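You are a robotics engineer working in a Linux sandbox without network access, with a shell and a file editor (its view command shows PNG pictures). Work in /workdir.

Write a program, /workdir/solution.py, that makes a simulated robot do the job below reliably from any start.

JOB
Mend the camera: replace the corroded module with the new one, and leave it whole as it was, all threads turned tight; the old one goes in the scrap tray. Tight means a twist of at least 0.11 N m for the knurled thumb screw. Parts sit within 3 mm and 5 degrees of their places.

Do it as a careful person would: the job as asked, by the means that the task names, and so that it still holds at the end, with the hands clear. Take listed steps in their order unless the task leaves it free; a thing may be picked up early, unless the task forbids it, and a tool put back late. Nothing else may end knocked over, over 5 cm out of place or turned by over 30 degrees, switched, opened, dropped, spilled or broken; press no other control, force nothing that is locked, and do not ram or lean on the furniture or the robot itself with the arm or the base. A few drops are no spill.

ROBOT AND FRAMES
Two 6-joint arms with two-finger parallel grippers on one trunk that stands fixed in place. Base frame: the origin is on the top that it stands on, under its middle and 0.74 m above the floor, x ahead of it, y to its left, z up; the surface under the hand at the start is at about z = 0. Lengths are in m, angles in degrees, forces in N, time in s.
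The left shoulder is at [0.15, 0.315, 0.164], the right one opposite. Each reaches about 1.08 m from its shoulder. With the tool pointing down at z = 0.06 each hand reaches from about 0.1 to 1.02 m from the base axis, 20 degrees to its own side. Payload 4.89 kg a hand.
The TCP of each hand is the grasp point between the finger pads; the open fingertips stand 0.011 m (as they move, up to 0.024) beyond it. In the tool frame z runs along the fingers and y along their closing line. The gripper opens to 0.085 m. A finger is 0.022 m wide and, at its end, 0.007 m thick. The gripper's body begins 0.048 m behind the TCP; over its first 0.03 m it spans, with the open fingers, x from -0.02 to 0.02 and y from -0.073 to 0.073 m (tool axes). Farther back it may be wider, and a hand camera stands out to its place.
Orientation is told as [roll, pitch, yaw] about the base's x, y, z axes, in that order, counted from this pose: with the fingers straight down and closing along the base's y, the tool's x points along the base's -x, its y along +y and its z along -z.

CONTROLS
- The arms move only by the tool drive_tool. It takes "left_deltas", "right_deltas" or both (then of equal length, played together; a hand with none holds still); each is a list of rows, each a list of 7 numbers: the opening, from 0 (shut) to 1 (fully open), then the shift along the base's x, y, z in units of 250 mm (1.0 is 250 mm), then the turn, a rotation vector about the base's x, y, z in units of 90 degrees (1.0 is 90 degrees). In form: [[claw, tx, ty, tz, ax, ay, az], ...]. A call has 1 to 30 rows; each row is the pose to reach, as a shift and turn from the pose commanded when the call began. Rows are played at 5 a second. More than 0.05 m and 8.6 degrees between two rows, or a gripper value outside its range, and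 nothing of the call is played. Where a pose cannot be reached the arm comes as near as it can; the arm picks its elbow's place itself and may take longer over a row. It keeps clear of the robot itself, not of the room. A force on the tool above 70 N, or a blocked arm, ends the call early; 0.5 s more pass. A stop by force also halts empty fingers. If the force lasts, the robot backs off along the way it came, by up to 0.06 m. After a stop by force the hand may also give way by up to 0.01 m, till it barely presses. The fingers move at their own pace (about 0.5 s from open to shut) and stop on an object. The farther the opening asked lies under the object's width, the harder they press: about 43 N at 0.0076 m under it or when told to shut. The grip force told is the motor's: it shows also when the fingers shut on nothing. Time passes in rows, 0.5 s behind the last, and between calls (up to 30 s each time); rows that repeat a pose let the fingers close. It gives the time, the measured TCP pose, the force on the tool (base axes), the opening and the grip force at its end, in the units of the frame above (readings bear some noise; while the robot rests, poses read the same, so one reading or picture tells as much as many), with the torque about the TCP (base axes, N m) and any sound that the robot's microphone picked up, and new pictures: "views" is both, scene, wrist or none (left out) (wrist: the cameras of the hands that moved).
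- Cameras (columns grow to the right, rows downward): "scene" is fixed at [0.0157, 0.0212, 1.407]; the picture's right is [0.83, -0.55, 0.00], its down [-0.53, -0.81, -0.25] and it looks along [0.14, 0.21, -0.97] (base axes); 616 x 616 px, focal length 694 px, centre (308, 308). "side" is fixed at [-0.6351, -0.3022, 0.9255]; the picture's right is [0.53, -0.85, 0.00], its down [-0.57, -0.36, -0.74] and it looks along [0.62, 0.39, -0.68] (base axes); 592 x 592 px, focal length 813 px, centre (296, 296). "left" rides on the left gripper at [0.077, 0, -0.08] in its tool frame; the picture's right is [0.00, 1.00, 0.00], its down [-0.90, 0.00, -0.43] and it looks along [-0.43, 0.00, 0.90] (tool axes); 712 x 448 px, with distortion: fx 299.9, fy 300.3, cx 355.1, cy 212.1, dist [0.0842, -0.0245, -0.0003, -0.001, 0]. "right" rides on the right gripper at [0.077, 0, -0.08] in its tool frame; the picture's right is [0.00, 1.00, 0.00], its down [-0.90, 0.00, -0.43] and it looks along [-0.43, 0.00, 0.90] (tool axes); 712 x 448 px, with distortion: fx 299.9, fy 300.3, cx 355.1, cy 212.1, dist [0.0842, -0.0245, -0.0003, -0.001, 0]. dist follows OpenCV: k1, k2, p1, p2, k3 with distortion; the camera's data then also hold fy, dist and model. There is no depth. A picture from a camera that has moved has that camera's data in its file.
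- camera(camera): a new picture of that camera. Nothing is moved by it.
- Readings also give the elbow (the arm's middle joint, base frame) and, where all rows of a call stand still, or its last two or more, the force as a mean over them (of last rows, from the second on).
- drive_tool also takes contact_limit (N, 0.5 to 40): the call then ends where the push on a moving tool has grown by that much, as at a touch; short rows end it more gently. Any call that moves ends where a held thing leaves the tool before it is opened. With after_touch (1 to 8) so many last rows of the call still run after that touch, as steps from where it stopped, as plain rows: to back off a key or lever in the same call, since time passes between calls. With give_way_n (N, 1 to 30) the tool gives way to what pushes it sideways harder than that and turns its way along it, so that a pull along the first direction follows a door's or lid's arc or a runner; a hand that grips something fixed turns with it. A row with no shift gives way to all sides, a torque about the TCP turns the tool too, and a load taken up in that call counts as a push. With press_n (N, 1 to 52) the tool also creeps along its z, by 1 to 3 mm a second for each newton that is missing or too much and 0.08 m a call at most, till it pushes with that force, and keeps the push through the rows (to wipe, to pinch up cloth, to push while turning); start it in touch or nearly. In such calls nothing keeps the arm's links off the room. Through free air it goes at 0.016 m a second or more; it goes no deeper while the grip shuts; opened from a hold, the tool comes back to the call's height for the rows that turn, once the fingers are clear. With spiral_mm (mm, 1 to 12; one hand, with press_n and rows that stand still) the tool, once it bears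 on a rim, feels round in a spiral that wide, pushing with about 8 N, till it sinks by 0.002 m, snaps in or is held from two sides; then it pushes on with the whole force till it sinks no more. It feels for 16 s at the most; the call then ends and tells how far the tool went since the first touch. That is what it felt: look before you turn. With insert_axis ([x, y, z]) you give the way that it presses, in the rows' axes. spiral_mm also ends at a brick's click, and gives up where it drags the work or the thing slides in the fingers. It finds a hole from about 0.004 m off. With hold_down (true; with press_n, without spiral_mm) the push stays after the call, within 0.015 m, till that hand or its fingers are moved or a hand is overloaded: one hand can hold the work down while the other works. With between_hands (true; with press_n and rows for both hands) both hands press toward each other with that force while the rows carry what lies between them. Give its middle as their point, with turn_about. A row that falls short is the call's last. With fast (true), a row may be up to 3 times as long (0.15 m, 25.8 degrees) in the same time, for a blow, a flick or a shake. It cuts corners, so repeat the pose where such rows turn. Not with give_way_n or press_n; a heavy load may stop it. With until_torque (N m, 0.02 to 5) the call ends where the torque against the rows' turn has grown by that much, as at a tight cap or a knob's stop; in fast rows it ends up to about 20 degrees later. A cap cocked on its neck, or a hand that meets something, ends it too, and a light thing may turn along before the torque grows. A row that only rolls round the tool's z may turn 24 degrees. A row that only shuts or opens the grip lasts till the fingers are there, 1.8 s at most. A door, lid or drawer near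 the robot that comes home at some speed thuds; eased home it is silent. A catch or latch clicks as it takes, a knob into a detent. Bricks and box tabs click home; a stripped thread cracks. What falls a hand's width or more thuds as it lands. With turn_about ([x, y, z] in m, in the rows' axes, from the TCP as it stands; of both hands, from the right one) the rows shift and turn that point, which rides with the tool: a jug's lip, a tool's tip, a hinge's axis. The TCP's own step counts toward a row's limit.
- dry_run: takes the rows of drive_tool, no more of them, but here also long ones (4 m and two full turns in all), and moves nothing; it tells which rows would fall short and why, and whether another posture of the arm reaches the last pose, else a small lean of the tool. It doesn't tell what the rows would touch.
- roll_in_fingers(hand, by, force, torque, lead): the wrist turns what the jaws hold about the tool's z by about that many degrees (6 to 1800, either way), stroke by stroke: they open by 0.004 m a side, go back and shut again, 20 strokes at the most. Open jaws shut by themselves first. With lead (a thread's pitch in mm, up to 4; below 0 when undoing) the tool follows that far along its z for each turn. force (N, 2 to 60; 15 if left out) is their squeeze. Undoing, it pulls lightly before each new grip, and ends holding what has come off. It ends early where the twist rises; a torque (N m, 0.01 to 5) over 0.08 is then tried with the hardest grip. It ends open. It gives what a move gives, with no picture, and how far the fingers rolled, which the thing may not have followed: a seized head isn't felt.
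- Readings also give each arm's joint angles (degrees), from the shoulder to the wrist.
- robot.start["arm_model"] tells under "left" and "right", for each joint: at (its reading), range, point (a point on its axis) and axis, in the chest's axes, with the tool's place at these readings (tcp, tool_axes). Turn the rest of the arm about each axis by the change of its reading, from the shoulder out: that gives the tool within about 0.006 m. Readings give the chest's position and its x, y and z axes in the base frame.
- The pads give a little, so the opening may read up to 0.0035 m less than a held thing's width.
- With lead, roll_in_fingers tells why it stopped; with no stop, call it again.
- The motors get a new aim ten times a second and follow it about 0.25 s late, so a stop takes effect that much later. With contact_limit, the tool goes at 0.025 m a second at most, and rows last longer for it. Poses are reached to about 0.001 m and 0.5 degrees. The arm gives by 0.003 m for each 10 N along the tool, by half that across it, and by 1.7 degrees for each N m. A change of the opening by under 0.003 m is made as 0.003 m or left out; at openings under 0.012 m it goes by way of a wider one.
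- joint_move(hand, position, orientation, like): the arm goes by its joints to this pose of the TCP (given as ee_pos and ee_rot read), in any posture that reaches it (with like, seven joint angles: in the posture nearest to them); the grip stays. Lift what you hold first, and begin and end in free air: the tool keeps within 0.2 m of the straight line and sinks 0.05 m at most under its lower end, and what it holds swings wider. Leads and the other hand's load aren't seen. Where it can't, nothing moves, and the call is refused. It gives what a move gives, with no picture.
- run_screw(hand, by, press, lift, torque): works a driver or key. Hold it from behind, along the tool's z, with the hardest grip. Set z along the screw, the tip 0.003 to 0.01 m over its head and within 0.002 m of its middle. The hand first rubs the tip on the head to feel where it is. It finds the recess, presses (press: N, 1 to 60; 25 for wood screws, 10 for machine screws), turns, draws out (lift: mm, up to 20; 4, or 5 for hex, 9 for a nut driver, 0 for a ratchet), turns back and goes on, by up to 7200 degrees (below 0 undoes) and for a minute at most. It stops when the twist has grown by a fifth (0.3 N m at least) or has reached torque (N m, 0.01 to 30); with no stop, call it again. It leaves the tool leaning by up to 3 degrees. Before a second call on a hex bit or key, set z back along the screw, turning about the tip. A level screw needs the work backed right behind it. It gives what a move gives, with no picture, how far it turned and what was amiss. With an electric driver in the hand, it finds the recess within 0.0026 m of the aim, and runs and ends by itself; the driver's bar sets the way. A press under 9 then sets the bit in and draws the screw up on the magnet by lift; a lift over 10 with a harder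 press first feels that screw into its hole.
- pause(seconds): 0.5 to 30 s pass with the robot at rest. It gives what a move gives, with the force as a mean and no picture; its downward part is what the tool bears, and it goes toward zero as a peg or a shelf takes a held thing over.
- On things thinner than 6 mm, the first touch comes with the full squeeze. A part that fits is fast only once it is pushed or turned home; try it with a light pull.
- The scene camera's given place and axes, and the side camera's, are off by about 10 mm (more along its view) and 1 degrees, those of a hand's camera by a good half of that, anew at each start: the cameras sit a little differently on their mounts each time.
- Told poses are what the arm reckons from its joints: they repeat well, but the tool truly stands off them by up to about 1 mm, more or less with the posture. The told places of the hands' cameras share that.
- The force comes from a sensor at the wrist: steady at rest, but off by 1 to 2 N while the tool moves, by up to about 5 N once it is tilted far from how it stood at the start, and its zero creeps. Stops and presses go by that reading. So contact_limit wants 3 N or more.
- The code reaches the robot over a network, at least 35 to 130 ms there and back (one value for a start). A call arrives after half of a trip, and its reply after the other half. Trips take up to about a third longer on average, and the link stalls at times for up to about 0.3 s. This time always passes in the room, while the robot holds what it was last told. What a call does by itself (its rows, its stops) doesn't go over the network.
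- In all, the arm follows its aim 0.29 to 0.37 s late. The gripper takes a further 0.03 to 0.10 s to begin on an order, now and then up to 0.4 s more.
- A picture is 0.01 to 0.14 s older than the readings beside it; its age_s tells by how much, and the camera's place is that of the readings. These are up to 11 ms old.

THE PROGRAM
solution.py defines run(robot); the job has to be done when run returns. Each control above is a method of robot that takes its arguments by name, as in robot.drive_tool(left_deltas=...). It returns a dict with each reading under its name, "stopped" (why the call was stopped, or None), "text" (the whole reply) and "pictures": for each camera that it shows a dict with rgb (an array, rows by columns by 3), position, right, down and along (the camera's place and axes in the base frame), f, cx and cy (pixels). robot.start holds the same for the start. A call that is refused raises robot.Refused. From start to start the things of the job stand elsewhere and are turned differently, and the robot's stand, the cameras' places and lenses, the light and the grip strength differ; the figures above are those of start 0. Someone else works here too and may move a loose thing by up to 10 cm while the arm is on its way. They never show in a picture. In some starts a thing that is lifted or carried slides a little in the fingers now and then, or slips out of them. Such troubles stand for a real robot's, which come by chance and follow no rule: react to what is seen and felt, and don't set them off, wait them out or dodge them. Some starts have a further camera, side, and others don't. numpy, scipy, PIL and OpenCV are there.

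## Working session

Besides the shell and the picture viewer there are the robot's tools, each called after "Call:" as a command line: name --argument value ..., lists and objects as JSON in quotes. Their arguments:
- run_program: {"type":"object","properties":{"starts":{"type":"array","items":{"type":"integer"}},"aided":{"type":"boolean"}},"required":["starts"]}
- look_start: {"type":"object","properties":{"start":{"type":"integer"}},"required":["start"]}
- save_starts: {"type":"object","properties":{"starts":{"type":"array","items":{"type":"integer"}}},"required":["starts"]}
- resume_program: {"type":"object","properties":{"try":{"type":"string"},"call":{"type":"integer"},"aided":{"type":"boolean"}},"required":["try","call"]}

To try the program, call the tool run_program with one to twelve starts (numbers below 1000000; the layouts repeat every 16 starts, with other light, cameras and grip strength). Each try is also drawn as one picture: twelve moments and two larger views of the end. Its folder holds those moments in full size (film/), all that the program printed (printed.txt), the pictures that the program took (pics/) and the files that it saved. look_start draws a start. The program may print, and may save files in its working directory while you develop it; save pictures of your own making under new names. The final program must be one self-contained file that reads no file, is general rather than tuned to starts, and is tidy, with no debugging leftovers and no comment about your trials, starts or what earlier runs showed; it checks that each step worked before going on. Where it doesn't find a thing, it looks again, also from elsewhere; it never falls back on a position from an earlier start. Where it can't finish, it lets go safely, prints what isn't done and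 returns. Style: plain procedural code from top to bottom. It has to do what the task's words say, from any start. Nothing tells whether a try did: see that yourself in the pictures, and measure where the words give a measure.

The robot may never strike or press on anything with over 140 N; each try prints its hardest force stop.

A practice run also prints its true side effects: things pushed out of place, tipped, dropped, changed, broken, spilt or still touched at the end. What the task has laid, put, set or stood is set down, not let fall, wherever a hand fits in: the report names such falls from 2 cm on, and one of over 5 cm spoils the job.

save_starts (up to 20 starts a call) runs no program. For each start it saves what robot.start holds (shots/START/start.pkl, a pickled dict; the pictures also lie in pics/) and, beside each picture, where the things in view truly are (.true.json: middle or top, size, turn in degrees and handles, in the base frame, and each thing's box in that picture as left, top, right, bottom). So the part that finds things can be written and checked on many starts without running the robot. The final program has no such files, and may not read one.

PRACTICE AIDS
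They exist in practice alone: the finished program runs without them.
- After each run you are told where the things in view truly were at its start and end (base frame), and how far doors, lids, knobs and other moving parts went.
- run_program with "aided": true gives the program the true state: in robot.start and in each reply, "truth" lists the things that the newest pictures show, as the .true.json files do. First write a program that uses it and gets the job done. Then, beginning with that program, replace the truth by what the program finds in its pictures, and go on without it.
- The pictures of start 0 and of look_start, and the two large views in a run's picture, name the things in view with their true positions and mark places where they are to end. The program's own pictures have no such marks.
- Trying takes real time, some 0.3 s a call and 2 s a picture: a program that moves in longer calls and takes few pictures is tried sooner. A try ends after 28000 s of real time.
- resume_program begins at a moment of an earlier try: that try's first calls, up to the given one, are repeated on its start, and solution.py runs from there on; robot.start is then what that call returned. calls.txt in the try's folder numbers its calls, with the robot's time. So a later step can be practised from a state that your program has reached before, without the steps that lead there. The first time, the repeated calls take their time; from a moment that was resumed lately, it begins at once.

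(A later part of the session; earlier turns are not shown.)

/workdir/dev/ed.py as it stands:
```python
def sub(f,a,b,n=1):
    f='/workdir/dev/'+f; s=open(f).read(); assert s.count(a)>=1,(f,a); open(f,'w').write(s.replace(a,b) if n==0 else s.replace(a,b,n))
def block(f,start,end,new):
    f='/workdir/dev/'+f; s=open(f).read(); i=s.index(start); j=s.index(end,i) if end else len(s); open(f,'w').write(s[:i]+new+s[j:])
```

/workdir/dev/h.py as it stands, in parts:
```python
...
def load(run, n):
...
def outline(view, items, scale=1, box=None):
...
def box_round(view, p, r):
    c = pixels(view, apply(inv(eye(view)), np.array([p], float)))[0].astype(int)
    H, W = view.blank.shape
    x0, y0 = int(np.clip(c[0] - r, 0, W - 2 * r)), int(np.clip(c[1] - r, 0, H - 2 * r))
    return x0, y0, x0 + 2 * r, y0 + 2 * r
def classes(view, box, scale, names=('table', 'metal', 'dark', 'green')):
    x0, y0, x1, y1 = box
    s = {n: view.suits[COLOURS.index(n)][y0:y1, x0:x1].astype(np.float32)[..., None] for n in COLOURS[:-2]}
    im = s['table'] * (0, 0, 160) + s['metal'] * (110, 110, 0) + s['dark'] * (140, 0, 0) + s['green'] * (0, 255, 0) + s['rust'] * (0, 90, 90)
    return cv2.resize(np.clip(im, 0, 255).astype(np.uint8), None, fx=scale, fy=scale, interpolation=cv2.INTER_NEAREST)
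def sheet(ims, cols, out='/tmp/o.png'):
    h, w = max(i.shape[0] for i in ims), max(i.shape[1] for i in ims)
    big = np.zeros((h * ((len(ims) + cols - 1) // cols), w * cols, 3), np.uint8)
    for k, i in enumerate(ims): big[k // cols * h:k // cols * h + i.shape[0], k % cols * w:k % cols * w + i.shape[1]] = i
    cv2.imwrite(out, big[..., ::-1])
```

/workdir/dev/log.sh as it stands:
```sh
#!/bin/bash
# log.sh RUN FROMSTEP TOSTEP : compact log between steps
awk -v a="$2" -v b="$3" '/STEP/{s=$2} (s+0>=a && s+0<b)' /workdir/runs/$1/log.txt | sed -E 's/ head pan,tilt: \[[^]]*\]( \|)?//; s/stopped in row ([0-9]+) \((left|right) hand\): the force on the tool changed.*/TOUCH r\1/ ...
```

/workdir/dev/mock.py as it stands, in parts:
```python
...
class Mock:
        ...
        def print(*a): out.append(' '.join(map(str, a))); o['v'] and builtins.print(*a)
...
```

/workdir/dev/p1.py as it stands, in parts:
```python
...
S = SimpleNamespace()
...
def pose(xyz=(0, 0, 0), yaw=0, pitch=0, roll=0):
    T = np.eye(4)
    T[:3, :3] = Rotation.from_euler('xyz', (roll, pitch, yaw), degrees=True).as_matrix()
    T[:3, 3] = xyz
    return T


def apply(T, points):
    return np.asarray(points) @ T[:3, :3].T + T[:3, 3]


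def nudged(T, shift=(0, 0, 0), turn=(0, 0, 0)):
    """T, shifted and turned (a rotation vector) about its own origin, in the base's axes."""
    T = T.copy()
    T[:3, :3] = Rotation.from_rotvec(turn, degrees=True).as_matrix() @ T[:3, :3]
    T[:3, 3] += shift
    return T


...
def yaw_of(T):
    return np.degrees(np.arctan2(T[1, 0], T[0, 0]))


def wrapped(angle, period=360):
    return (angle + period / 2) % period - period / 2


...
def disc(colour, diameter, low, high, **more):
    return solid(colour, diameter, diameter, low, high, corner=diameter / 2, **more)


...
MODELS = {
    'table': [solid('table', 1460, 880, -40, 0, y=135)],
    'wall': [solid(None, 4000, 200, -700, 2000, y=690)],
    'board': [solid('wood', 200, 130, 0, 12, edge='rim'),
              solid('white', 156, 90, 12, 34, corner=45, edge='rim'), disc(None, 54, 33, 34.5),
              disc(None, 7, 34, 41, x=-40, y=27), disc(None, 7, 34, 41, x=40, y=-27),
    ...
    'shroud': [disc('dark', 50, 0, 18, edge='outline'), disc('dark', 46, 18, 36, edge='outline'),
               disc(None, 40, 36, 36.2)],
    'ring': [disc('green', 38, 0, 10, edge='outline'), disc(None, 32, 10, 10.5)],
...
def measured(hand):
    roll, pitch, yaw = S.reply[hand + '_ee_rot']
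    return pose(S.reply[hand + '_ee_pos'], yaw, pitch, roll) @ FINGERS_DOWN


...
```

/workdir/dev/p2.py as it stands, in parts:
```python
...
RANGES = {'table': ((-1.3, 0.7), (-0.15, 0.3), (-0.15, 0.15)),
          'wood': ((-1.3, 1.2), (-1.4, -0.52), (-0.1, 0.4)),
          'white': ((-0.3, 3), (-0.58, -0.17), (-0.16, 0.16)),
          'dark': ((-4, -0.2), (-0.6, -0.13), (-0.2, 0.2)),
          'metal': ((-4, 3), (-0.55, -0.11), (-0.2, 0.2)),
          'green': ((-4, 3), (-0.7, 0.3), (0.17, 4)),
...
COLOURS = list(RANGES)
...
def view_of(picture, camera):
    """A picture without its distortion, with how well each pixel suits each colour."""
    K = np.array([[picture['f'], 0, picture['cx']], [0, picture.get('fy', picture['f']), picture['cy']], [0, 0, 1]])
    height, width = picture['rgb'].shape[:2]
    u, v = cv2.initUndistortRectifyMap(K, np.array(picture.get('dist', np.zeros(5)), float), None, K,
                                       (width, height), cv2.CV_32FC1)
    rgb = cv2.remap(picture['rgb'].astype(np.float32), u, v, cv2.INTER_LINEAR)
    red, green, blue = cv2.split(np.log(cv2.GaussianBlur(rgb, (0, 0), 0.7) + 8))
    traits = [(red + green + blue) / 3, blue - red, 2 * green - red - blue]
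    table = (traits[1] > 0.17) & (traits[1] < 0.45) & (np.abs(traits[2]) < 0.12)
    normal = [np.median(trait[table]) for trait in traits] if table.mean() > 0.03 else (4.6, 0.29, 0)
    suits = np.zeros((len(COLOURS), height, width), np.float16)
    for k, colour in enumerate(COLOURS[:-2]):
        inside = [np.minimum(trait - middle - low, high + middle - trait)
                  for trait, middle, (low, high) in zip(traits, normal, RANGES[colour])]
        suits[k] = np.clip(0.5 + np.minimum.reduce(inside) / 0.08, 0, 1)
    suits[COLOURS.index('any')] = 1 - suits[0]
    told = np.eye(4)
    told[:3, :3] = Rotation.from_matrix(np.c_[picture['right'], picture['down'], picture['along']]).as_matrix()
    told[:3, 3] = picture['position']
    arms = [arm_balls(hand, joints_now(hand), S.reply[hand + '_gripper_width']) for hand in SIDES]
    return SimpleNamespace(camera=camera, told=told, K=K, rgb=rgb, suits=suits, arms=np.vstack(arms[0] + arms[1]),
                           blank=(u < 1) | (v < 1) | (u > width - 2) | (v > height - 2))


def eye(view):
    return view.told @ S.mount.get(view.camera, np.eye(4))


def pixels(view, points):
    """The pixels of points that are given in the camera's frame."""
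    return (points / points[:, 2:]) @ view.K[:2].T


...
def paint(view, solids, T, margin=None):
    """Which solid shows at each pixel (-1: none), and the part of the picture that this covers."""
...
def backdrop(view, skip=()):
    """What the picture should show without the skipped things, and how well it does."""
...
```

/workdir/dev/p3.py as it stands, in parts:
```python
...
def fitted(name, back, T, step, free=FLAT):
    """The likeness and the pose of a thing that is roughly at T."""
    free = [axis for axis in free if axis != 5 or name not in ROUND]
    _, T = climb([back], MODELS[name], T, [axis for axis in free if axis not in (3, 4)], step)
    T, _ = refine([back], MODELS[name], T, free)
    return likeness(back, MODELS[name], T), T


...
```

View /workdir/runs/019_start0/film.png

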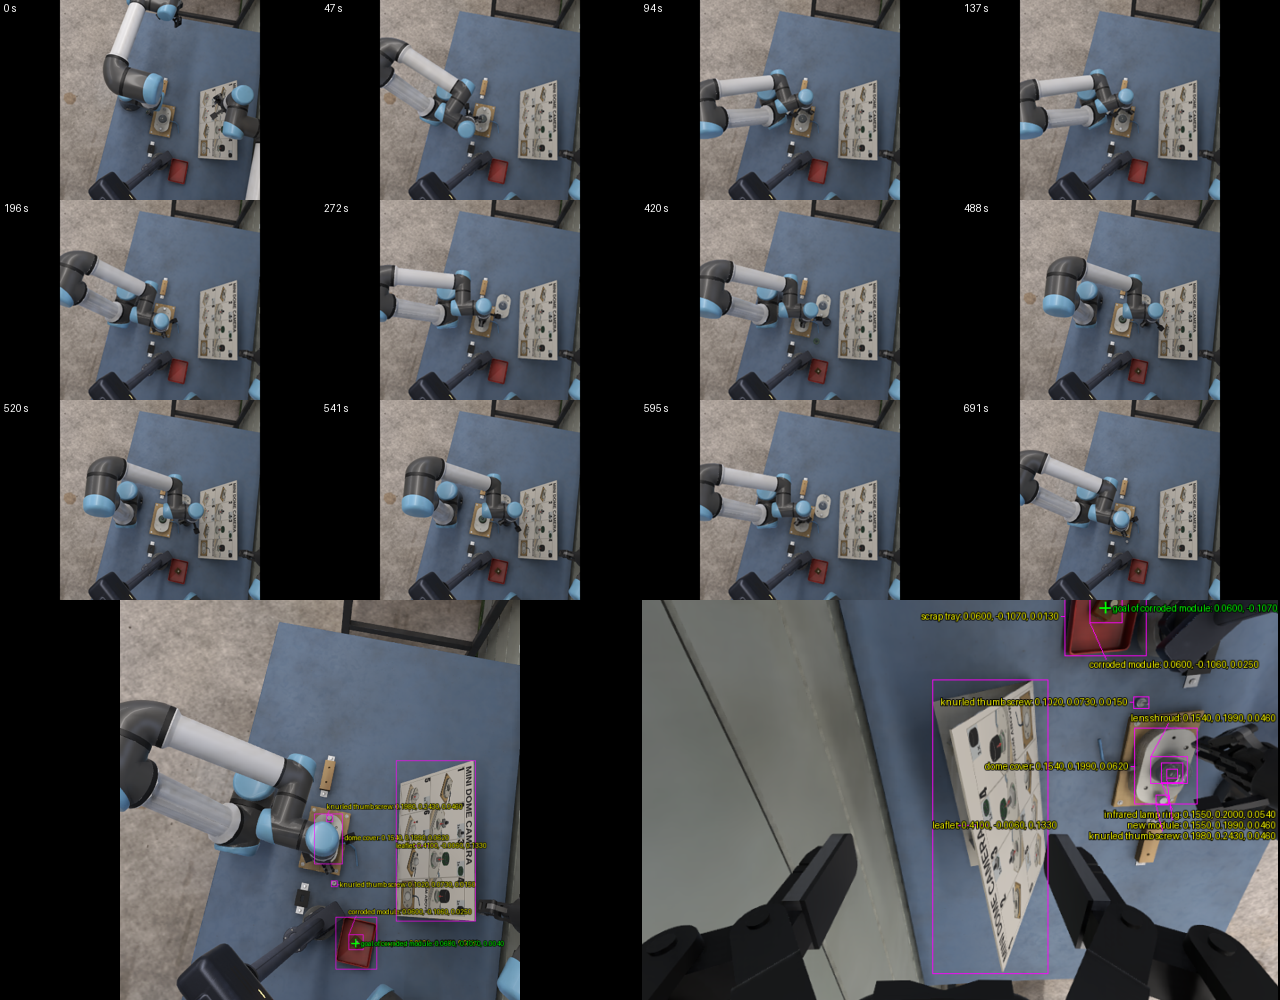

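```bash
cd /workdir; dev/log.sh 019_start0 11 15 175 | grep -v "pick>straight\|pic v" | awk '/pick>set_fingers/{p=1} p' | grep -v "search\|FIT shroud" | head -58; cat dev/h.py
```

```text
   c337 586 l bring>pick>set_fingers 3 [0.2728,0.1029,0.0329] [0.0,-0.2,-109.6] F [-0.3,0.1,0.4] Tz 0.01 w 0.05 
   c338 588 l pick>shift 8 [0.2725,0.103,0.046] [0.0,-0.2,-109.6] F [0.3,0.0,-0.4] Tz -0.02 w 0.05 
   c340 592 l bring>go 7 [0.1545,0.1991,0.1148] [0.0,-0.1,-74.9] F [0.3,0.3,-0.4] Tz 0.0 w 0.05 
   c342 595 l lower>shift 10 [0.1546,0.1991,0.0744] [0.0,-0.1,-74.9] F [0.2,0.3,0.0] Tz 0.03 w 0.05 
   c343 597 l lower>shift 11 [0.1546,0.1988,0.0607] [0.0,-0.1,-74.9] F [0.5,-0.1,1.0] Tz 0.01 w 0.05 TOUCH r9
   c344 599 l put_in_seat>release>set_fingers 3 [0.1546,0.1988,0.0606] [0.0,-0.1,-74.9] F [0.3,0.4,0.0] Tz 0.02 w 0.0587 
   c345 600 l put_in_seat>release>straight 5 [0.1544,0.1989,0.1204] [0.0,-0.1,-74.9] F [0.6,0.5,-0.2] Tz -0.01 w 0.0587 
  STEP 12 call 346
Done: fit the shroud
   c347 603 l look_again>look_at>go 7 [0.3137,0.2037,0.1699] [0.0,-0.1,-74.9] F [-0.4,0.5,-0.2] Tz 0.01 w 0.0853 
  FIT cover like 0.90 [314.8 204.6   0. ] z([0. 0. 1.]) y-134.3 moved [1.2 1.5 0. ] [0.  0.  0.5] err [ 1.8  1.6 -0.5] truth [0.313,0.203,0.028] yaw -135.0 tilt 0
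  PLAN ('cover','seat') left lean 0 w 0.058 seat board xy [ 0.  0. 34.] 0.1s
   c349 608 l bring>go 19 [0.3144,0.2049,0.0911] [0.0,-0.3,-179.3] F [0.2,0.5,0.3] Tz 0.01 w 0.0745 
  FIT cover like 0.86 [315.2 205.6   0. ] z([0. 0. 1.]) y-134.6 moved [0.4 1.  0. ] [ 0.   0.  -0.3] err [ 2.2  2.6 -0.5] truth [0.313,0.203,0.028] yaw -135.0 tilt 0
   c353 613 l bring>pick>set_fingers 3 [0.3155,0.2051,0.031] [0.4,0.1,-179.7] F [0.5,-0.7,1.0] Tz 0.07 w 0.0565 
   c354 616 l pick>shift 9 [0.3154,0.2051,0.0441] [0.3,-0.1,-179.6] F [0.0,0.6,-1.8] Tz 0.0 w 0.0565 
   c356 620 l bring>go 7 [0.1551,0.1992,0.1127] [0.3,0.3,-179.6] F [0.8,0.3,-1.2] Tz 0.01 w 0.0565 
  FIT cover like 0.84 [156.  203.3  85.5] z([0.239 0.053 0.969]) y-131.1 moved [1.  4.2 3.8] [-2.9 14.1  2.6] err [8.6 5.7 3.2] truth [0.154,0.199,0.109] yaw -134.0 tilt 1
   c358 622 l lower>shift 8 [0.1548,0.1996,0.078] [0.3,0.3,-179.6] F [-0.3,0.2,-1.0] Tz 0.01 w 0.0565 
   c359 624 l lower>shift 11 [0.1553,0.1992,0.0692] [0.3,0.3,-179.7] F [1.9,0.3,-1.5] Tz -0.05 w 0.0562 TOUCH r7
   c360 626 l lower>shift 5 [0.1554,0.1995,0.0682] [0.4,0.6,-179.8] F [1.0,0.3,-1.1] Tz 0.0 w 0.0562 TOUCH r4
   c361 627 l lower>shift 5 [0.1555,0.1991,0.0679] [0.2,0.5,-179.8] F [0.0,0.7,1.8] Tz 0.03 w 0.0562 TOUCH r5
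   c362 633 l bring>put_in_seat>feel_round 3 [0.1553,0.2003,0.0663] [0.5,0.7,179.8] F [-0.7,-0.5,-1.1] Tz 0.03 w 0.0562 went: [-0.0001,0.0012,-0.0014] | stopped in row 3: the 
   c363 634 l put_in_seat>release>set_fingers 3 [0.1556,0.1999,0.0663] [0.5,0.7,179.8] F [-0.3,0.7,-0.1] Tz 0.0 w 0.0644 
   c364 636 l put_in_seat>release>straight 5 [0.155,0.2002,0.1265] [0.5,0.7,179.8] F [-0.1,0.5,0.2] Tz -0.02 w 0.0644 
  FIT cover like 0.74 [144.6 189.2  34. ] z([0. 0. 1.]) y-125.7 moved [ -9.8 -10.2   0. ] [0.  0.  9.2] err [-10.4 -10.8  -3.5] truth [0.155,0.2,0.065] yaw -135.0 tilt 3
  STEP 13 call 365
Done: fit the cover
  SWING left 25
  SWING left 25
   c366 638 l tighten_screw>reach_screw>go 3 [0.1108,0.1558,0.129] [0.2,0.3,179.9] F [0.0,1.2,-0.2] Tz 0.01 w 0.0263 
   c367 639 l tighten_screw>reach_screw>straight 3 [0.1111,0.1556,0.0987] [0.0,-0.1,179.9] F [-0.3,0.5,0.0] Tz 0.01 w 0.0263 
   c368 641 l tighten_screw>reach_screw>straight 8 [0.1089,0.1532,0.0918] [1.0,-0.7,179.5] F [0.1,2.0,3.2] Tz -0.02 w 0.0263 stopped in row 5: the force on the tool passed its
Mishap: the fingers do not fit round a thumb screw
   c369 642 l recover>set_fingers 3 [0.1105,0.1545,0.0874] [0.4,-0.3,179.6] F [0.2,0.4,0.0] Tz 0.01 w 0.0346 
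   c370 644 l recover>shift 3 [0.1103,0.1544,0.1209] [0.4,-0.3,179.6] F [-0.4,0.5,0.2] Tz -0.01 w 0.0346 
  SWING left 25
  SWING left 25
   c371 645 l tighten_screw>reach_screw>go 2 [0.1115,0.1562,0.1268] [-0.5,0.3,-179.9] F [0.0,0.5,0.0] Tz -0.01 w 0.0277 
   c372 646 l tighten_screw>reach_screw>straight 3 [0.1107,0.1564,0.0978] [-0.5,0.3,-179.9] F [-0.1,0.3,0.2] Tz 0.02 w 0.0277 
   c373 648 l tighten_screw>reach_screw>straight 8 [0.1112,0.1558,0.0728] [-0.5,0.3,-179.9] F [0.0,0.3,0.5] Tz 0.02 w 0.0277 
   c374 652 l tighten_screw>roll 14 [0.1111,0.1559,0.0727] [-0.5,0.2,96.5] F [-0.1,0.2,0.3] Tz 0.02 w 0.0277 
   c375 656 l tighten_screw>roll 15 [0.111,0.1557,0.0724] [-0.4,0.1,168.1] F [-0.1,0.3,0.6] Tz 0.0 w 0.0072 
Mishap: the fingers missed a thumb screw
   c376 658 l recover>set_fingers 3 [0.111,0.1557,0.0723] [-0.4,0.1,168.0] F [-0.1,0.5,0.4] Tz 0.0 w 0.0151 
   c377 659 l recover>shift 4 [0.1108,0.1559,0.1245] [-0.4,0.1,168.1] F [0.2,0.2,-0.4] Tz -0.01 w 0.0151 
  SWING left 25
  SWING left 25
   c378 660 l tighten_screw>reach_screw>go 2 [0.1106,0.1559,0.1285] [-0.4,0.1,168.0] F [0.3,0.2,-0.4] Tz -0.01 w 0.0274 
   c379 662 l tighten_screw>reach_screw>straight 3 [0.1108,0.1555,0.0986] [0.1,-0.1,168.0] F [0.1,0.1,0.7] Tz 0.03 w 0.0274 
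   c380 664 l tighten_screw>reach_screw>straight 8 [0.1109,0.1556,0.0736] [0.1,-0.1,168.0] F [0.2,0.2,0.6] Tz 0.02 w 0.0274 
   c381 668 l tighten_screw>roll 15 [0.111,0.1557,0.0733] [0.2,0.1,96.3] F [0.5,0.5,0.4] Tz 0.01 w 0.0274 
   c382 672 l tighten_screw>roll 15 [0.111,0.1552,0.0722] [0.0,0.0,168.1] F [0.0,0.5,0.2] Tz 0.02 w 0.0068 
Mishap: the fingers missed a thumb screw
   c383 674 l recover>set_fingers 3 [0.111,0.1551,0.0721] [0.1,0.0,168.1] F [0.3,0.3,0.1] Tz 0.01 w 0.0148 
   c384 675 l recover>shift 4 [0.1106,0.1555,0.1246] [0.0,0.0,168.1] F [0.2,0.5,-0.6] Tz -0.01 w 0.0148 
  SWING left 25
  SWING left 25
"""offline helpers: load a saved picture + state"""
import sys, pickle, glob, time, json
exec(open('/workdir/dev/p1.py').read() + open('/workdir/dev/p2.py').read() + open('/workdir/dev/p3.py').read())
np.set_printoptions(precision=3, suppress=True, linewidth=200)
def load(run, n):
    d = pickle.load(open(glob.glob('/workdir/runs/%s/**/v%03d.pkl' % (run, n), recursive=True)[0], 'rb'))
    for k in list(vars(S)): delattr(S, k)
    for k, v in d['S'].items(): setattr(S, k, v)
    S.held = SimpleNamespace(**S.held) if S.held else None; S.caution = getattr(S, 'caution', 0)
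    d['view'] = view_of(d['pic'], d['cam'])
    d['T'] = {}
    for t in d['truth'] or []: d['T'].setdefault(t['name'], t)
    return d
PAL = np.array([(60,90,140),(200,150,80),(255,255,255),(40,40,40),(150,150,150),(0,200,0),(255,0,0),(160,80,0),(255,0,255),(0,0,0)], np.uint8)
def outline(view, items, scale=1, box=None):
    im = np.clip(view.rgb, 0, 255).astype(np.uint8)
    x0, y0, x1, y1 = box or (0, 0, im.shape[1], im.shape[0])
    im = cv2.resize(np.ascontiguousarray(im[y0:y1, x0:x1]), None, fx=scale, fy=scale, interpolation=cv2.INTER_CUBIC)
    for solids, T, col in items:
        for s in solids:
            P = apply(inv(eye(view)) @ T, s.points)
            if P[:, 2].min() < 0.01: continue
            h = cv2.convexHull(pixels(view, P).astype(np.float32))[:, 0]
            cv2.polylines(im, [np.round(((h - (x0, y0) + 0.5) * scale - 0.5) * 16).astype(np.int32)], True, col, 1, cv2.LINE_AA, 4)
    return im
def box_round(view, p, r):
    c = pixels(view, apply(inv(eye(view)), np.array([p], float)))[0].astype(int)
    H, W = view.blank.shape
    x0, y0 = int(np.clip(c[0] - r, 0, W - 2 * r)), int(np.clip(c[1] - r, 0, H - 2 * r))
    return x0, y0, x0 + 2 * r, y0 + 2 * r
def classes(view, box, scale, names=('table', 'metal', 'dark', 'green')):
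    x0, y0, x1, y1 = box
    s = {n: view.suits[COLOURS.index(n)][y0:y1, x0:x1].astype(np.float32)[..., None] for n in COLOURS[:-2]}
    im = s['table'] * (0, 0, 160) + s['metal'] * (110, 110, 0) + s['dark'] * (140, 0, 0) + s['green'] * (0, 255, 0) + s['rust'] * (0, 90, 90)
    return cv2.resize(np.clip(im, 0, 255).astype(np.uint8), None, fx=scale, fy=scale, interpolation=cv2.INTER_NEAREST)
def sheet(ims, cols, out='/tmp/o.png'):
    h, w = max(i.shape[0] for i in ims), max(i.shape[1] for i in ims)
    big = np.zeros((h * ((len(ims) + cols - 1) // cols), w * cols, 3), np.uint8)
    for k, i in enumerate(ims): big[k // cols * h:k // cols * h + i.shape[0], k % cols * w:k % cols * w + i.shape[1]] = i
    cv2.imwrite(out, big[..., ::-1])
```

```bash
cd /workdir; cat > dev/held.py <<'E'
exec(open('/workdir/dev/h.py').read())
import os
NAMES = {'cover': ('dome cover', 0.0275), 'shroud': ('lens shroud', 0.018), 'ring': ('infrared lamp ring', 0.005), 'old module': ('corroded module', 0), 'new module': ('new module', 0)}
for run in sys.argv[1:]:
    for f in sorted(glob.glob('/workdir/runs/%s/v*.pkl' % run)):
        d = pickle.load(open(f, 'rb'))
        if d['S']['held']:
            for k, v in d['S'].items(): setattr(S, k, v)
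            h = d['S']['held']; tool = measured(S.hand); T = tool @ h['in_tool']; n, z = NAMES[h['name']]
            t = [t for t in d['truth'] if t['name'] == n]
            if t: t = t[0]; print(run[4:], f[-7:-4], h['name'], 'true-exp (tool)', np.round(tool[:3, :3].T @ (t['centre'] - apply(T, (0, 0, z))) * 1000, 1), 'dyaw %.1f' % wrapped(t['yaw'] - yaw_of(T), 90), 'tilt', t.get('tilt'))
E
python3 dev/held.py 019_start{0,5,9,14}; dev/log.sh 019_start9 12 13 175 | grep -v "pick>straight\|pic v" | head -22
```

```text
start0 010 cover true-exp (tool) [-0.5  0.4  0.1] dyaw -0.2 tilt 0
start0 012 shroud true-exp (tool) [0.5 0.6 0.4] dyaw -0.2 tilt 0
start0 014 ring true-exp (tool) [0.5 0.4 0. ] dyaw -0.2 tilt 0
start0 017 old module true-exp (tool) [ 0.3  0.4 -0.1] dyaw -0.4 tilt 1
start0 021 new module true-exp (tool) [-0.3  0.  -0.2] dyaw -0.3 tilt 1
start0 025 new module true-exp (tool) [ 0.7 -0.3 -0.3] dyaw -0.2 tilt 0
start0 029 ring true-exp (tool) [ 1.1  0.9 -0.2] dyaw -0.3 tilt 0
start0 099 shroud true-exp (tool) [-0.  -0.5 -0.1] dyaw -10.0 tilt 0
start0 103 cover true-exp (tool) [-0.9 -0.   0.2] dyaw 0.5 tilt 1
start5 010 cover true-exp (tool) [-0.3 -0.2  0.5] dyaw 0.1 tilt 0
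start5 012 shroud true-exp (tool) [-0.3  0.4  0.3] dyaw 0.2 tilt 0
start5 014 ring true-exp (tool) [ 0.1  0.4 -0.4] dyaw 0.1 tilt 0
start5 017 old module true-exp (tool) [0.1 0.6 0. ] dyaw 0.2 tilt 0
start5 021 new module true-exp (tool) [2.5 0.1 2.6] dyaw 0.3 tilt 0
start5 026 new module true-exp (tool) [ 1.7 -0.5  0.4] dyaw 0.1 tilt 0
start5 030 ring true-exp (tool) [ 0.1  0.7 -0.4] dyaw 0.1 tilt 0
start5 034 shroud true-exp (tool) [-0.3  0.1 -0.2] dyaw -0.1 tilt 0
start5 038 cover true-exp (tool) [ 1.1 -0.  -7.9] dyaw -0.8 tilt 6
start9 018 cover true-exp (tool) [-0.2  0.   0.5] dyaw 0.0 tilt 0
start9 020 shroud true-exp (tool) [0.3 0.2 0.1] dyaw 0.3 tilt 0
start9 022 ring true-exp (tool) [ 0.1  0.3 -0.7] dyaw 0.2 tilt 0
start9 025 old module true-exp (tool) [-0.1  0.1 -0.1] dyaw 0.1 tilt 0
start9 029 new module true-exp (tool) [-2.8  0.2  2.5] dyaw -0.2 tilt 0
start9 033 new module true-exp (tool) [-0.7  0.2 -0.2] dyaw 0.0 tilt 1
start9 037 ring true-exp (tool) [ 1.2 -0.  -0.3] dyaw -0.1 tilt 0
start9 041 shroud true-exp (tool) [-1.2 -0.3 -0.4] dyaw -0.1 tilt 0
start9 045 cover true-exp (tool) [-2.5 -0.3 -0.6] dyaw -0.0 tilt 0
start9 048 cover true-exp (tool) [-1.   0.  -0.3] dyaw -0.1 tilt 0
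start14 010 cover true-exp (tool) [-0.4  0.1  0.2] dyaw 0.1 tilt 0
start14 012 shroud true-exp (tool) [-0.4 -0.2  0.1] dyaw 0.2 tilt 0
start14 014 ring true-exp (tool) [-0.3  0.5 -0.1] dyaw -0.1 tilt 0
start14 017 old module true-exp (tool) [-0.2  0.2  0.3] dyaw -0.2 tilt 0
start14 021 new module true-exp (tool) [-0.4  0.1 -3. ] dyaw -4.7 tilt 1
start14 029 new module true-exp (tool) [-0.7 -0.1 14.5] dyaw -0.2 tilt 35
start14 032 new module true-exp (tool) [-0.5  0.2 -0.2] dyaw -0.0 tilt 1
start14 036 ring true-exp (tool) [ 1.   0.7 -0.4] dyaw -0.1 tilt 0
start14 040 shroud true-exp (tool) [ 1.3 -0.2 -0.4] dyaw -0.3 tilt 0
start14 044 cover true-exp (tool) [ 4.9  0.5 -6.5] dyaw -0.3 tilt 8
  STEP 12 call 240
Done: fit the shroud
   c241 542 r look_again>look_at>go 12 [0.1765,-0.0812,0.1701] [-0.3,-0.4,-150.2] F [0.2,-0.8,0.4] Tz 0.0 w 0.0852 
  FIT cover like 0.90 [177.  -83.2   0. ] z([0. 0. 1.]) y-44.9 moved [ 0.1 -2.1  0. ] [0.  0.  0.1] err [ 0.  -2.2 -0.5] truth [0.177,-0.081,0.028] yaw -45.0 tilt 0
  PLAN ('cover','seat') right lean 0 w 0.058 seat board xy [ 0.  0. 34.] 0.1s
   c243 546 r bring>go 11 [0.1776,-0.0829,0.0907] [0.1,-0.1,150.3] F [-0.7,-0.4,0.6] Tz 0.02 w 0.0744 
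  FIT cover like 0.86 [177.7 -83.3   0. ] z([0. 0. 1.]) y-44.7 moved [ 0.6 -0.1  0. ] [0.  0.  0.2] err [ 0.7 -2.3 -0.5] truth [0.177,-0.081,0.028] yaw -45.0 tilt 0
   c247 551 r bring>pick>set_fingers 3 [0.1775,-0.083,0.0304] [0.1,0.3,150.4] F [-0.8,-1.2,4.4] Tz -0.08 w 0.056 
   c248 554 r pick>shift 9 [0.1773,-0.0835,0.0445] [0.1,0.3,150.3] F [-0.7,-0.8,-1.6] Tz -0.02 w 0.056 
   c250 558 r bring>go 8 [0.2248,-0.2703,0.1123] [0.1,0.3,150.1] F [-0.6,0.0,-1.1] Tz -0.01 w 0.056 
  FIT cover like 0.77 [ 228.  -271.7   74.3] z([-0.111  0.197  0.974]) y-48.8 moved [ 2.9 -1.2 -7.6] [-11.2  -6.8  -4.1] err [ 1.9  2.8 -8.9] truth [0.223,-0.269,0.11] yaw -45
   c252 561 r lower>shift 8 [0.2248,-0.2705,0.0775] [0.0,0.4,149.9] F [0.1,-0.4,-1.0] Tz 0.01 w 0.056 
   c253 562 r lower>shift 11 [0.226,-0.2705,0.0694] [0.0,0.5,149.9] F [3.0,-2.4,-1.8] Tz 0.08 w 0.056 TOUCH r6
   c254 564 r lower>shift 6 [0.2262,-0.2704,0.0693] [0.0,0.5,149.9] F [2.6,-2.6,-0.9] Tz 0.07 w 0.056 TOUCH r4
   c255 570 r bring>put_in_seat>feel_round 3 [0.2273,-0.2719,0.0676] [-0.2,-1.3,150.9] F [-1.2,0.7,1.2] Tz -0.06 w 0.056 went: [0.0011,-0.0014,-0.0017] | stopped in row 3: it 
Mishap: the cover does not go into its seat
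   c256 572 r recover>shift 4 [0.2268,-0.2715,0.1125] [-0.1,-1.2,151.2] F [-0.2,-0.6,-1.5] Tz -0.03 w 0.056 
   c257 575 r recover>go 11 [0.1768,-0.0809,0.1124] [0.1,0.2,-149.7] F [0.6,-0.4,-1.3] Tz -0.01 w 0.056 
   c258 579 r lower>shift 15 [0.1769,-0.0811,0.0463] [0.0,0.5,-149.3] F [-0.1,-0.4,-0.7] Tz 0.0 w 0.056 
   c259 580 r lower>shift 13 [0.177,-0.0811,0.0438] [0.0,0.5,-149.3] F [0.1,-0.4,-0.9] Tz 0.01 w 0.056 TOUCH r4
   c260 582 r lower>shift 10 [0.1769,-0.081,0.0349] [0.0,0.6,-149.3] F [-0.1,0.1,-0.4] Tz 0.02 w 0.056 TOUCH r8
   c261 584 r lower>shift 5 [0.1772,-0.0809,0.0346] [0.0,0.7,-149.3] F [-0.5,0.2,1.8] Tz 0.03 w 0.056 TOUCH r4
```

```bash
cd /workdir; cat > /tmp/d.py <<'E'
exec(open('/workdir/dev/h.py').read())
ims=[]
for run,n in (('019_start0',101),('019_start0',103),('019_start0',104),('019_start14',42),('019_start14',44),('019_start0',34)):
    d=load(run,n); v=d['view']
    print(run,n,d['who'][-2:],[(t['name'][:7],t['centre'],t['yaw'],t.get('tilt')) for t in d['truth'] if 'screw' in t['name'] or 'cover' in t['name']])
    ims.append(outline(v,[],1,(56,0,656,400)))
sheet(ims,2)
E
python3 /tmp/d.py
```

```text
019_start0 101 ['look_again', 'look_at'] [('dome co', [0.313, 0.203, 0.028], -135.0, 0), ('knurled', [0.358, 0.247, 0.015], 7.0, 0), ('knurled', [0.27, 0.159, 0.015], 8.0, 0)]
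019_start0 103 ['bring', 'check_hold'] [('dome co', [0.154, 0.199, 0.109], -134.0, 1), ('knurled', [0.197, 0.244, 0.091], 9.0, 1), ('knurled', [0.111, 0.154, 0.09], 9.0, 1)]
019_start0 104 ['attempt', 'bring'] [('dome co', [0.155, 0.2, 0.065], -135.0, 3), ('knurled', [0.198, 0.243, 0.047], 9.0, 0), ('knurled', [0.114, 0.148, 0.049], -10.0, 4)]
019_start14 42 ['look_again', 'look_at'] [('dome co', [0.202, -0.082, 0.034], 0.0, 7), ('knurled', [0.14, -0.084, 0.017], 142.0, 7), ('knurled', [0.264, -0.083, 0.014], 144.0, 19)]
019_start14 44 ['bring', 'check_hold'] [('dome co', [0.193, -0.232, 0.116], -45.0, 8), ('knurled', [0.147, -0.19, 0.098], 99.0, 8), ('knurled', [0.235, -0.277, 0.097], 100.0, 8)]
019_start0 34 ['search', 'look_at'] [('dome co', [0.313, 0.203, 0.028], -135.0, 0), ('knurled', [0.358, 0.247, 0.015], 7.0, 0), ('knurled', [0.27, 0.159, 0.015], 8.0, 0)]
```

View /tmp/o.png

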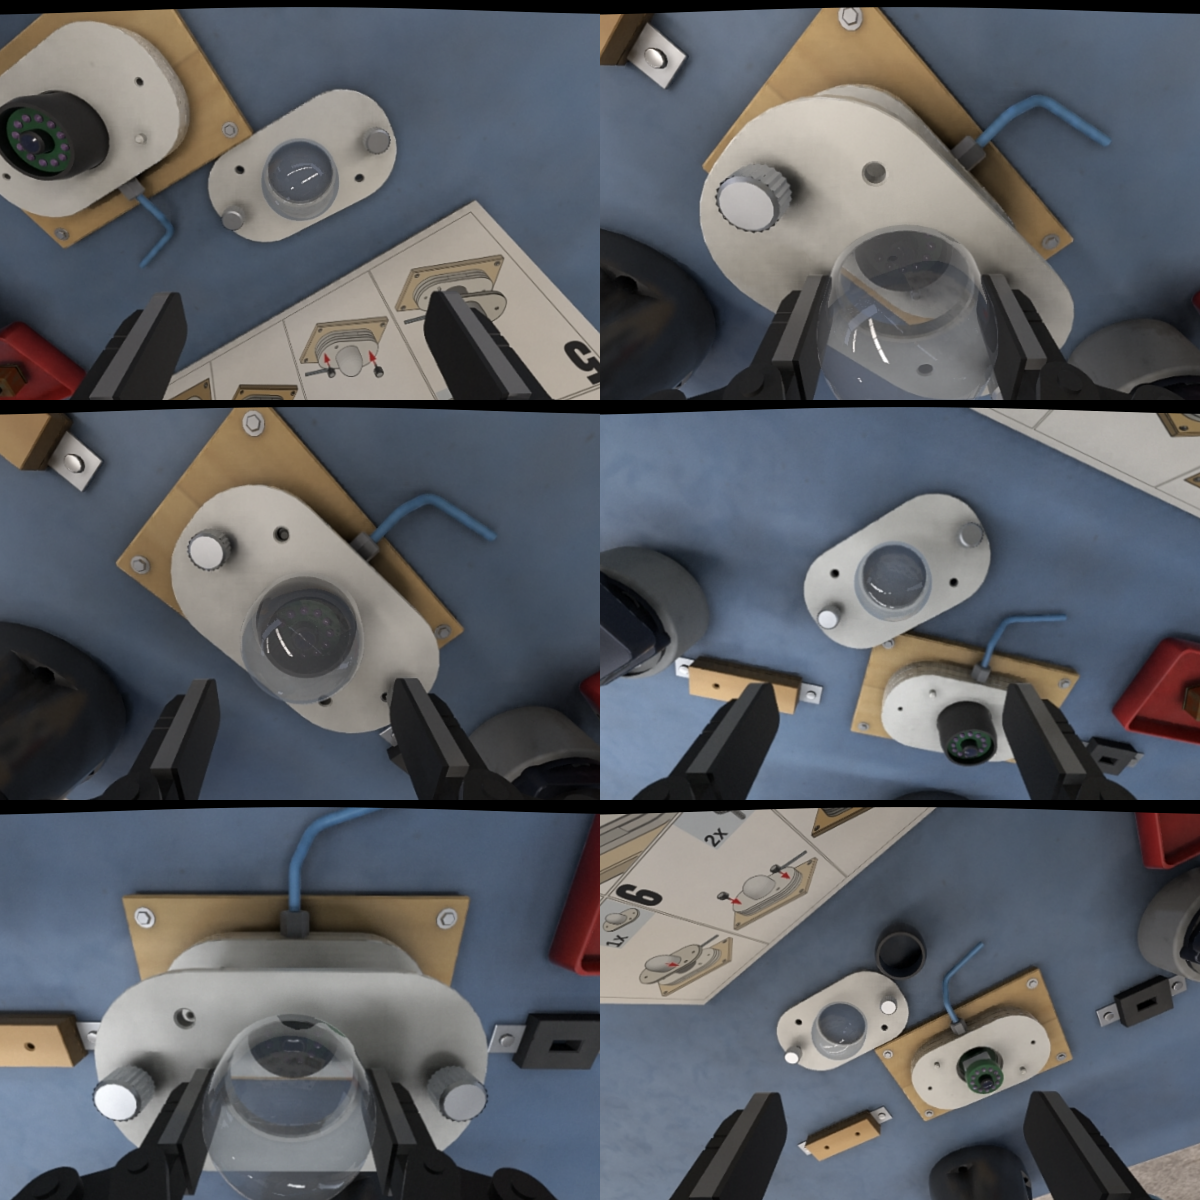

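```bash
cd /workdir; cat > /tmp/d.py <<'E'
exec(open('/workdir/dev/h.py').read())
ims=[]
for run,n in (('019_start0',31),('019_start0',32),('019_start0',35)):
    d=load(run,n); v=d['view']; t=d['T']['lens shroud']; T=pose((*t['centre'][:2],0))
    box=box_round(v,t['centre'],90)
    ims+= [outline(v,[(MODELS['shroud'],T,(255,255,0))],2,box), classes(v,box,2)]
    c=pixels(v,apply(inv(eye(v)),np.array([t['centre']])))[0].astype(int)
    for p in ((0,0),(25,0),(-25,0),(0,25),(0,-25),(80,0),(-80,0)): print(v.rgb[c[1]+p[1],c[0]+p[0]].round(),end=' ')
    print()
sheet(ims[::2]+ims[1::2],3)
E
python3 /tmp/d.py
```

```text
[30. 31. 33.] [22. 23. 26.] [29. 29. 30.] [5. 6. 9.] [21. 21. 22.] [70. 78. 88.] [160. 153. 144.] 
[2. 2. 2.] [0. 0. 0.] [3. 4. 4.] [1. 2. 3.] [19. 18. 19.] [62. 68. 78.] [79. 86. 98.] 
[34. 35. 37.] [1. 1. 1.] [29. 30. 31.] [ 5.  7. 10.] [26. 26. 28.] [64. 70. 79.] [ 85.  94. 107.] 
```

View /tmp/o.png

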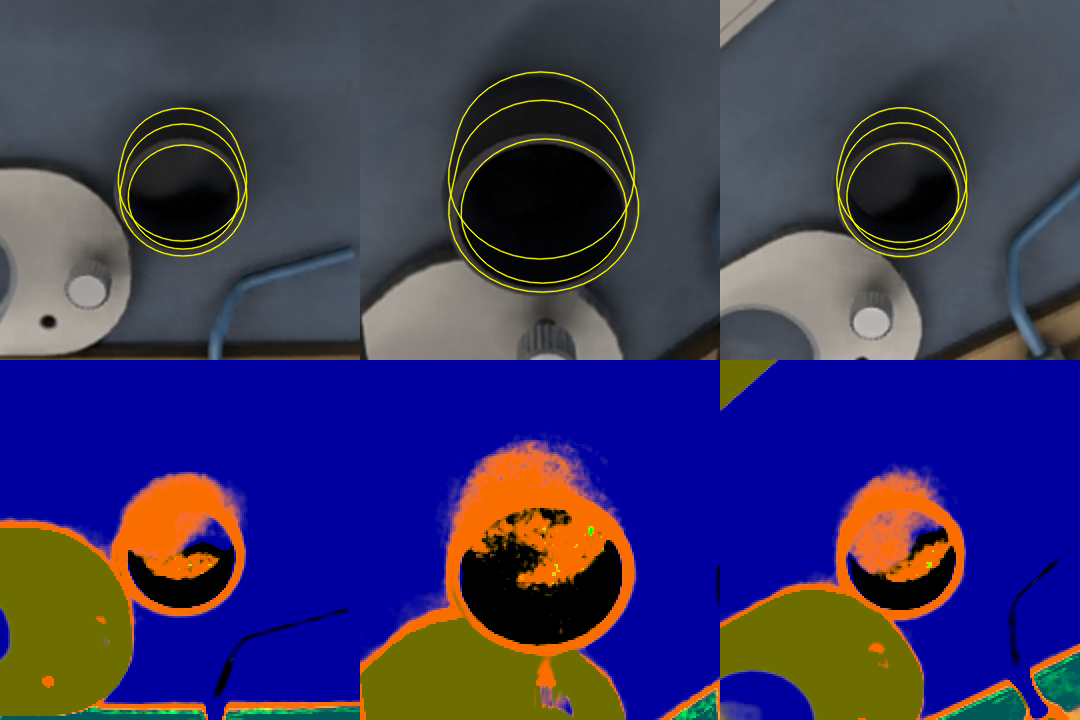

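```bash
cd /workdir; cat > /tmp/d.py <<'E'
exec(open('/workdir/dev/h.py').read())
import re
ims=[]
for run in ['019_start0','019_start5','019_start9','019_start14','016_start1','016_start5']:
    A=[];B=[];k=0
    for f in sorted(glob.glob('/workdir/runs/%s/v*.pkl'%run)):
        n=int(f[-7:-4])
        if run=='019_start0' and 40<n<95: continue
        d=load(run,n); t=d['T'].get('lens shroud')
        if not t or d['cam']=='scene' or abs(t['centre'][2]-0.018)>0.001 or S.held: continue
        v=d['view']; T=pose((*t['centre'][:2],0)); back=backdrop(v,('shroud',))
        sh,_=paint(v,MODELS['shroud'],T)
        if (sh>=0).sum()<1500: continue
        r,g,b=cv2.split(np.log(cv2.GaussianBlur(v.rgb,(0,0),0.7)+8)); tr=np.dstack([(r+g+b)/3,b-r,2*g-r-b])
        tb=(tr[...,1]>0.17)&(tr[...,1]<0.45)&(abs(tr[...,2])<0.12); tr-=np.median(tr[tb],0)
        m=(sh>=0).astype(np.uint8); din=cv2.distanceTransform(m,2,3); dout=cv2.distanceTransform(1-m,2,3)
        A.append(tr[(din>3)&(back.colour==0)]); B.append(tr[(dout>3)&(dout<20)&(back.colour==0)]); k+=1
    if not A: continue
    A,B=np.vstack(A),np.vstack(B)
    im=np.zeros((300,300,3),np.uint8)
    for X,c in ((A,0),(B,2)):
        H=np.histogram2d(X[:,0],X[:,1],100,[[-2.6,0.4],[-0.45,0.15]])[0]; im[...,c]=cv2.resize(np.clip(np.log1p(H/len(X)*20000)*45,0,255).astype(np.uint8),(300,300),interpolation=0)
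    for x in (-0.3,-0.15,0): im[:,int((x+0.45)*500),1]=120
    for y in (-2,-1.5,-1,-0.5,0): im[int((y+2.6)*100),:,1]=120
    ims.append(im); print(run,k)
sheet(ims,3)
E
python3 /tmp/d.py
```

```text
019_start0 18
019_start5 10
019_start9 5
019_start14 13
016_start1 6
016_start5 4
```

View /tmp/o.png

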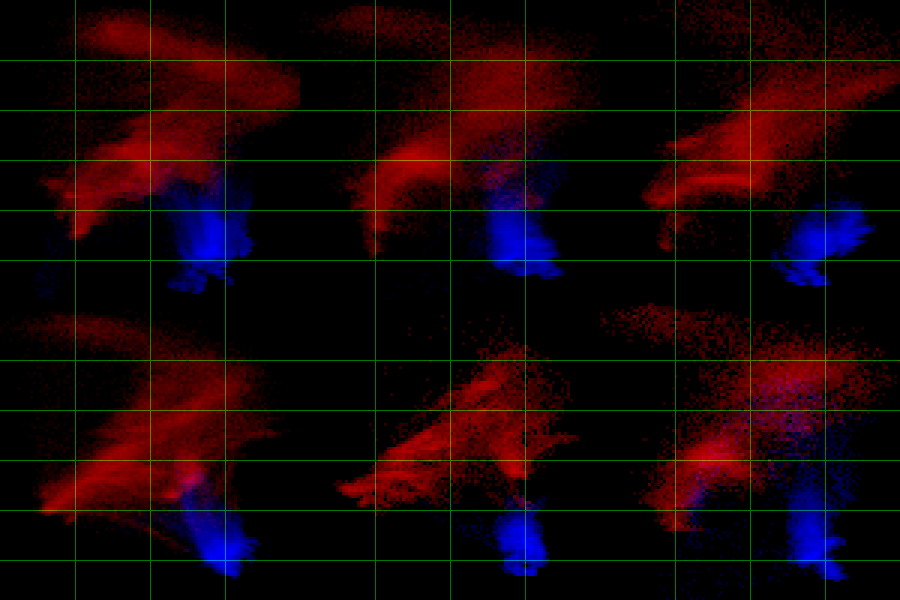

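```bash
cd /workdir; cat > dev/bench.py <<'E'
"""bench.py NAME..: fit errors on the saved pictures of resting parts"""
exec(open('/workdir/dev/h.py').read())
NAMES = {'cover': ('dome cover', 0.0275), 'shroud': ('lens shroud', 0.018), 'ring': ('infrared lamp ring', 0.005), 'new module': ('new module', 0), 'tray': ('scrap', 0.004)}
RUNS = [a for a in sys.argv[1:] if '_start' in a] or ['019_start0', '019_start5', '019_start9', '019_start14', '016_start1', '016_start5']
for run in RUNS:
    E = {}
    for f in sorted(glob.glob('/workdir/runs/%s/v*.pkl' % run)):
        n = int(f[-7:-4])
        if n < 8 or run == '019_start0' and 45 < n < 95: continue
        d = load(run, n)
        if d['cam'] == 'scene' or S.held: continue
        for name in [a for a in sys.argv[1:] if a in NAMES]:
            t = d['T'].get(NAMES[name][0]); z = NAMES[name][1]
            if not t: continue
            c = np.array(t.get('centre', t.get('top')))
            if c[2] > 0.04 or norm(c - measured(S.hand)[:3, 3]) > 0.25 or norm((c - measured(S.hand)[:3, 3])[:2]) > 0.08: continue
            if name == 'new module':
                if name not in S.things or norm(S.things[name][:3, 3] - c) > 0.006: continue
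                T = nudged(S.things[name], c - S.things[name][:3, 3])
            else: T = pose((*c[:2], 0), t['yaw'])
            like, F = fitted(name, backdrop(d['view'], (name,)), nudged(T, (0.002, -0.002, 0)), 0.003)
            E.setdefault(name, []).append((like, norm((F - T)[:2, 3]) * 1000))
    for name, e in E.items(): print(run, name, ' '.join('%.2f/%.1f' % x for x in e))
E
python3 dev/bench.py shroud ring "new module"; cat > /tmp/e.py <<'E'
exec(open('/workdir/dev/ed.py').read())
sub('p2.py', """    suits = np.zeros((len(COLOURS), height, width), np.float16)
""", """    traits = [trait - middle for trait, middle in zip(traits, normal)]
    traits[1] -= np.clip((-0.7 - traits[0]) / 0.6, 0, 1) * np.maximum(traits[1] + 0.3, 0)  # near black counts as grey
    suits = np.zeros((len(COLOURS), height, width), np.float16)
""")
sub('p2.py', """        inside = [np.minimum(trait - middle - low, high + middle - trait)
                  for trait, middle, (low, high) in zip(traits, normal, RANGES[colour])]
""", """        inside = [np.minimum(trait - low, high - trait) for trait, (low, high) in zip(traits, RANGES[colour])]
""")
sub('p2.py', "(-0.6, -0.13), (-0.2, 0.2)", "(-0.6, -0.17), (-0.2, 0.2)")
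sub('p1.py', "disc(None, 40, 36, 36.2)]", "disc(None, 41, 36, 36.2, edge='rim')]")
E
python3 /tmp/e.py; echo; python3 dev/bench.py shroud ring "new module"
```

```text
019_start0 new module 0.80/0.5 0.79/1.4 0.77/2.2 0.83/1.2 0.85/0.2 0.82/0.7
019_start0 shroud 0.54/12.2 0.68/3.2 0.50/11.9 0.67/4.6 0.65/6.2 0.55/12.3 0.50/10.5 0.57/3.4 0.74/1.1 0.52/12.1 0.60/5.3 0.63/6.5 0.48/11.2 0.54/2.6 0.66/2.7 0.87/0.7
019_start0 ring 0.97/1.2 0.98/1.3 0.97/1.3
019_start5 new module 0.88/2.2 0.83/2.0 0.85/3.0 0.89/1.0 0.87/1.5
019_start5 shroud 0.80/0.8 0.77/0.8 0.79/0.9
019_start5 ring 0.99/0.3 0.98/1.6 0.99/0.4
019_start9 new module 0.83/3.1 0.83/2.2 0.89/4.0 0.86/2.1 0.88/1.1 0.85/1.0
019_start9 shroud 0.77/0.5 0.68/3.7 0.78/0.7
019_start9 ring 0.96/2.0 0.83/1.9 0.95/2.0
019_start14 new module 0.88/0.8 0.74/0.9 0.59/0.8 0.85/1.9 0.87/1.4 0.84/1.2 0.74/0.7 0.72/1.7 0.88/1.0 0.85/0.6
019_start14 shroud 0.88/1.3 0.80/1.2 0.79/1.3 0.80/1.1 0.85/1.8 0.87/2.1
019_start14 ring 0.98/1.8 0.99/1.4 0.99/1.9
016_start1 new module 0.87/1.9 0.88/2.8 0.86/1.5 0.85/1.7 0.86/2.3 0.88/2.0 0.89/2.9 0.88/2.7
016_start1 shroud 0.91/0.9
016_start1 ring 0.98/1.0
016_start5 new module 0.87/2.3 0.83/1.9 0.85/3.0 0.89/2.1 0.86/3.0
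016_start5 shroud 0.81/0.4
016_start5 ring 0.98/0.1

019_start0 new module 0.72/0.6 0.83/0.3 0.76/2.3 0.80/1.2 0.84/0.2 0.82/0.7
019_start0 shroud 0.59/12.2 0.74/1.2 0.59/11.9 0.72/1.1 0.74/1.1 0.63/9.4 0.60/8.1 0.70/1.0 0.75/1.2 0.59/12.1 0.73/1.1 0.74/0.9 0.60/11.2 0.73/0.9 0.74/0.2 0.78/0.7
019_start0 ring 0.97/1.2 0.98/1.3 0.97/1.3
019_start5 new module 0.88/2.1 0.84/2.0 0.84/3.0 0.88/1.0 0.86/1.5
019_start5 shroud 0.76/0.7 0.70/0.8 0.55/10.7
019_start5 ring 0.99/0.3 0.98/1.6 0.99/0.4
019_start9 new module 0.83/3.1 0.83/2.2 0.89/4.0 0.85/2.1 0.87/1.1 0.81/1.0
019_start9 shroud 0.60/10.5 0.62/6.0 0.60/10.2
019_start9 ring 0.92/2.0 0.83/1.9 0.91/2.0
019_start14 new module 0.85/0.8 0.79/0.9 0.79/0.8 0.84/1.9 0.86/1.4 0.83/1.2 0.74/0.7 0.71/1.7 0.87/1.0 0.84/0.6
019_start14 shroud 0.83/1.3 0.67/2.4 0.80/1.2 0.73/1.1 0.74/2.0 0.63/9.9
019_start14 ring 0.98/1.8 0.99/1.4 0.99/1.9
016_start1 new module 0.87/1.8 0.87/2.8 0.86/1.5 0.84/1.7 0.85/2.3 0.87/2.0 0.89/2.9 0.86/2.7
016_start1 shroud 0.87/0.9
016_start1 ring 0.98/1.0
016_start5 new module 0.87/2.3 0.83/1.9 0.84/3.0 0.89/2.1 0.86/3.0
016_start5 shroud 0.76/0.5
016_start5 ring 0.98/0.1
```

```bash
cd /workdir; sed -i "s/disc(None, 41, 36, 36.2, edge='rim')/disc('dark', 41, 36, 36.2, edge='rim')/" dev/p1.py; python3 dev/bench.py shroud
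```

```text
019_start0 shroud 0.89/1.3 0.83/0.7 0.89/1.4 0.83/1.1 0.84/1.1 0.88/1.5 0.87/1.2 0.82/1.0 0.85/1.2 0.89/1.4 0.83/1.1 0.85/0.9 0.87/1.2 0.84/0.9 0.77/0.2 0.80/0.7
019_start5 shroud 0.82/0.7 0.77/0.8 0.82/0.8
019_start9 shroud 0.87/0.3 0.77/1.0 0.87/0.7
019_start14 shroud 0.87/1.3 0.71/1.2 0.80/1.1 0.72/1.1 0.86/1.9 0.92/2.2
016_start1 shroud 0.83/0.9
016_start5 shroud 0.83/0.5
```

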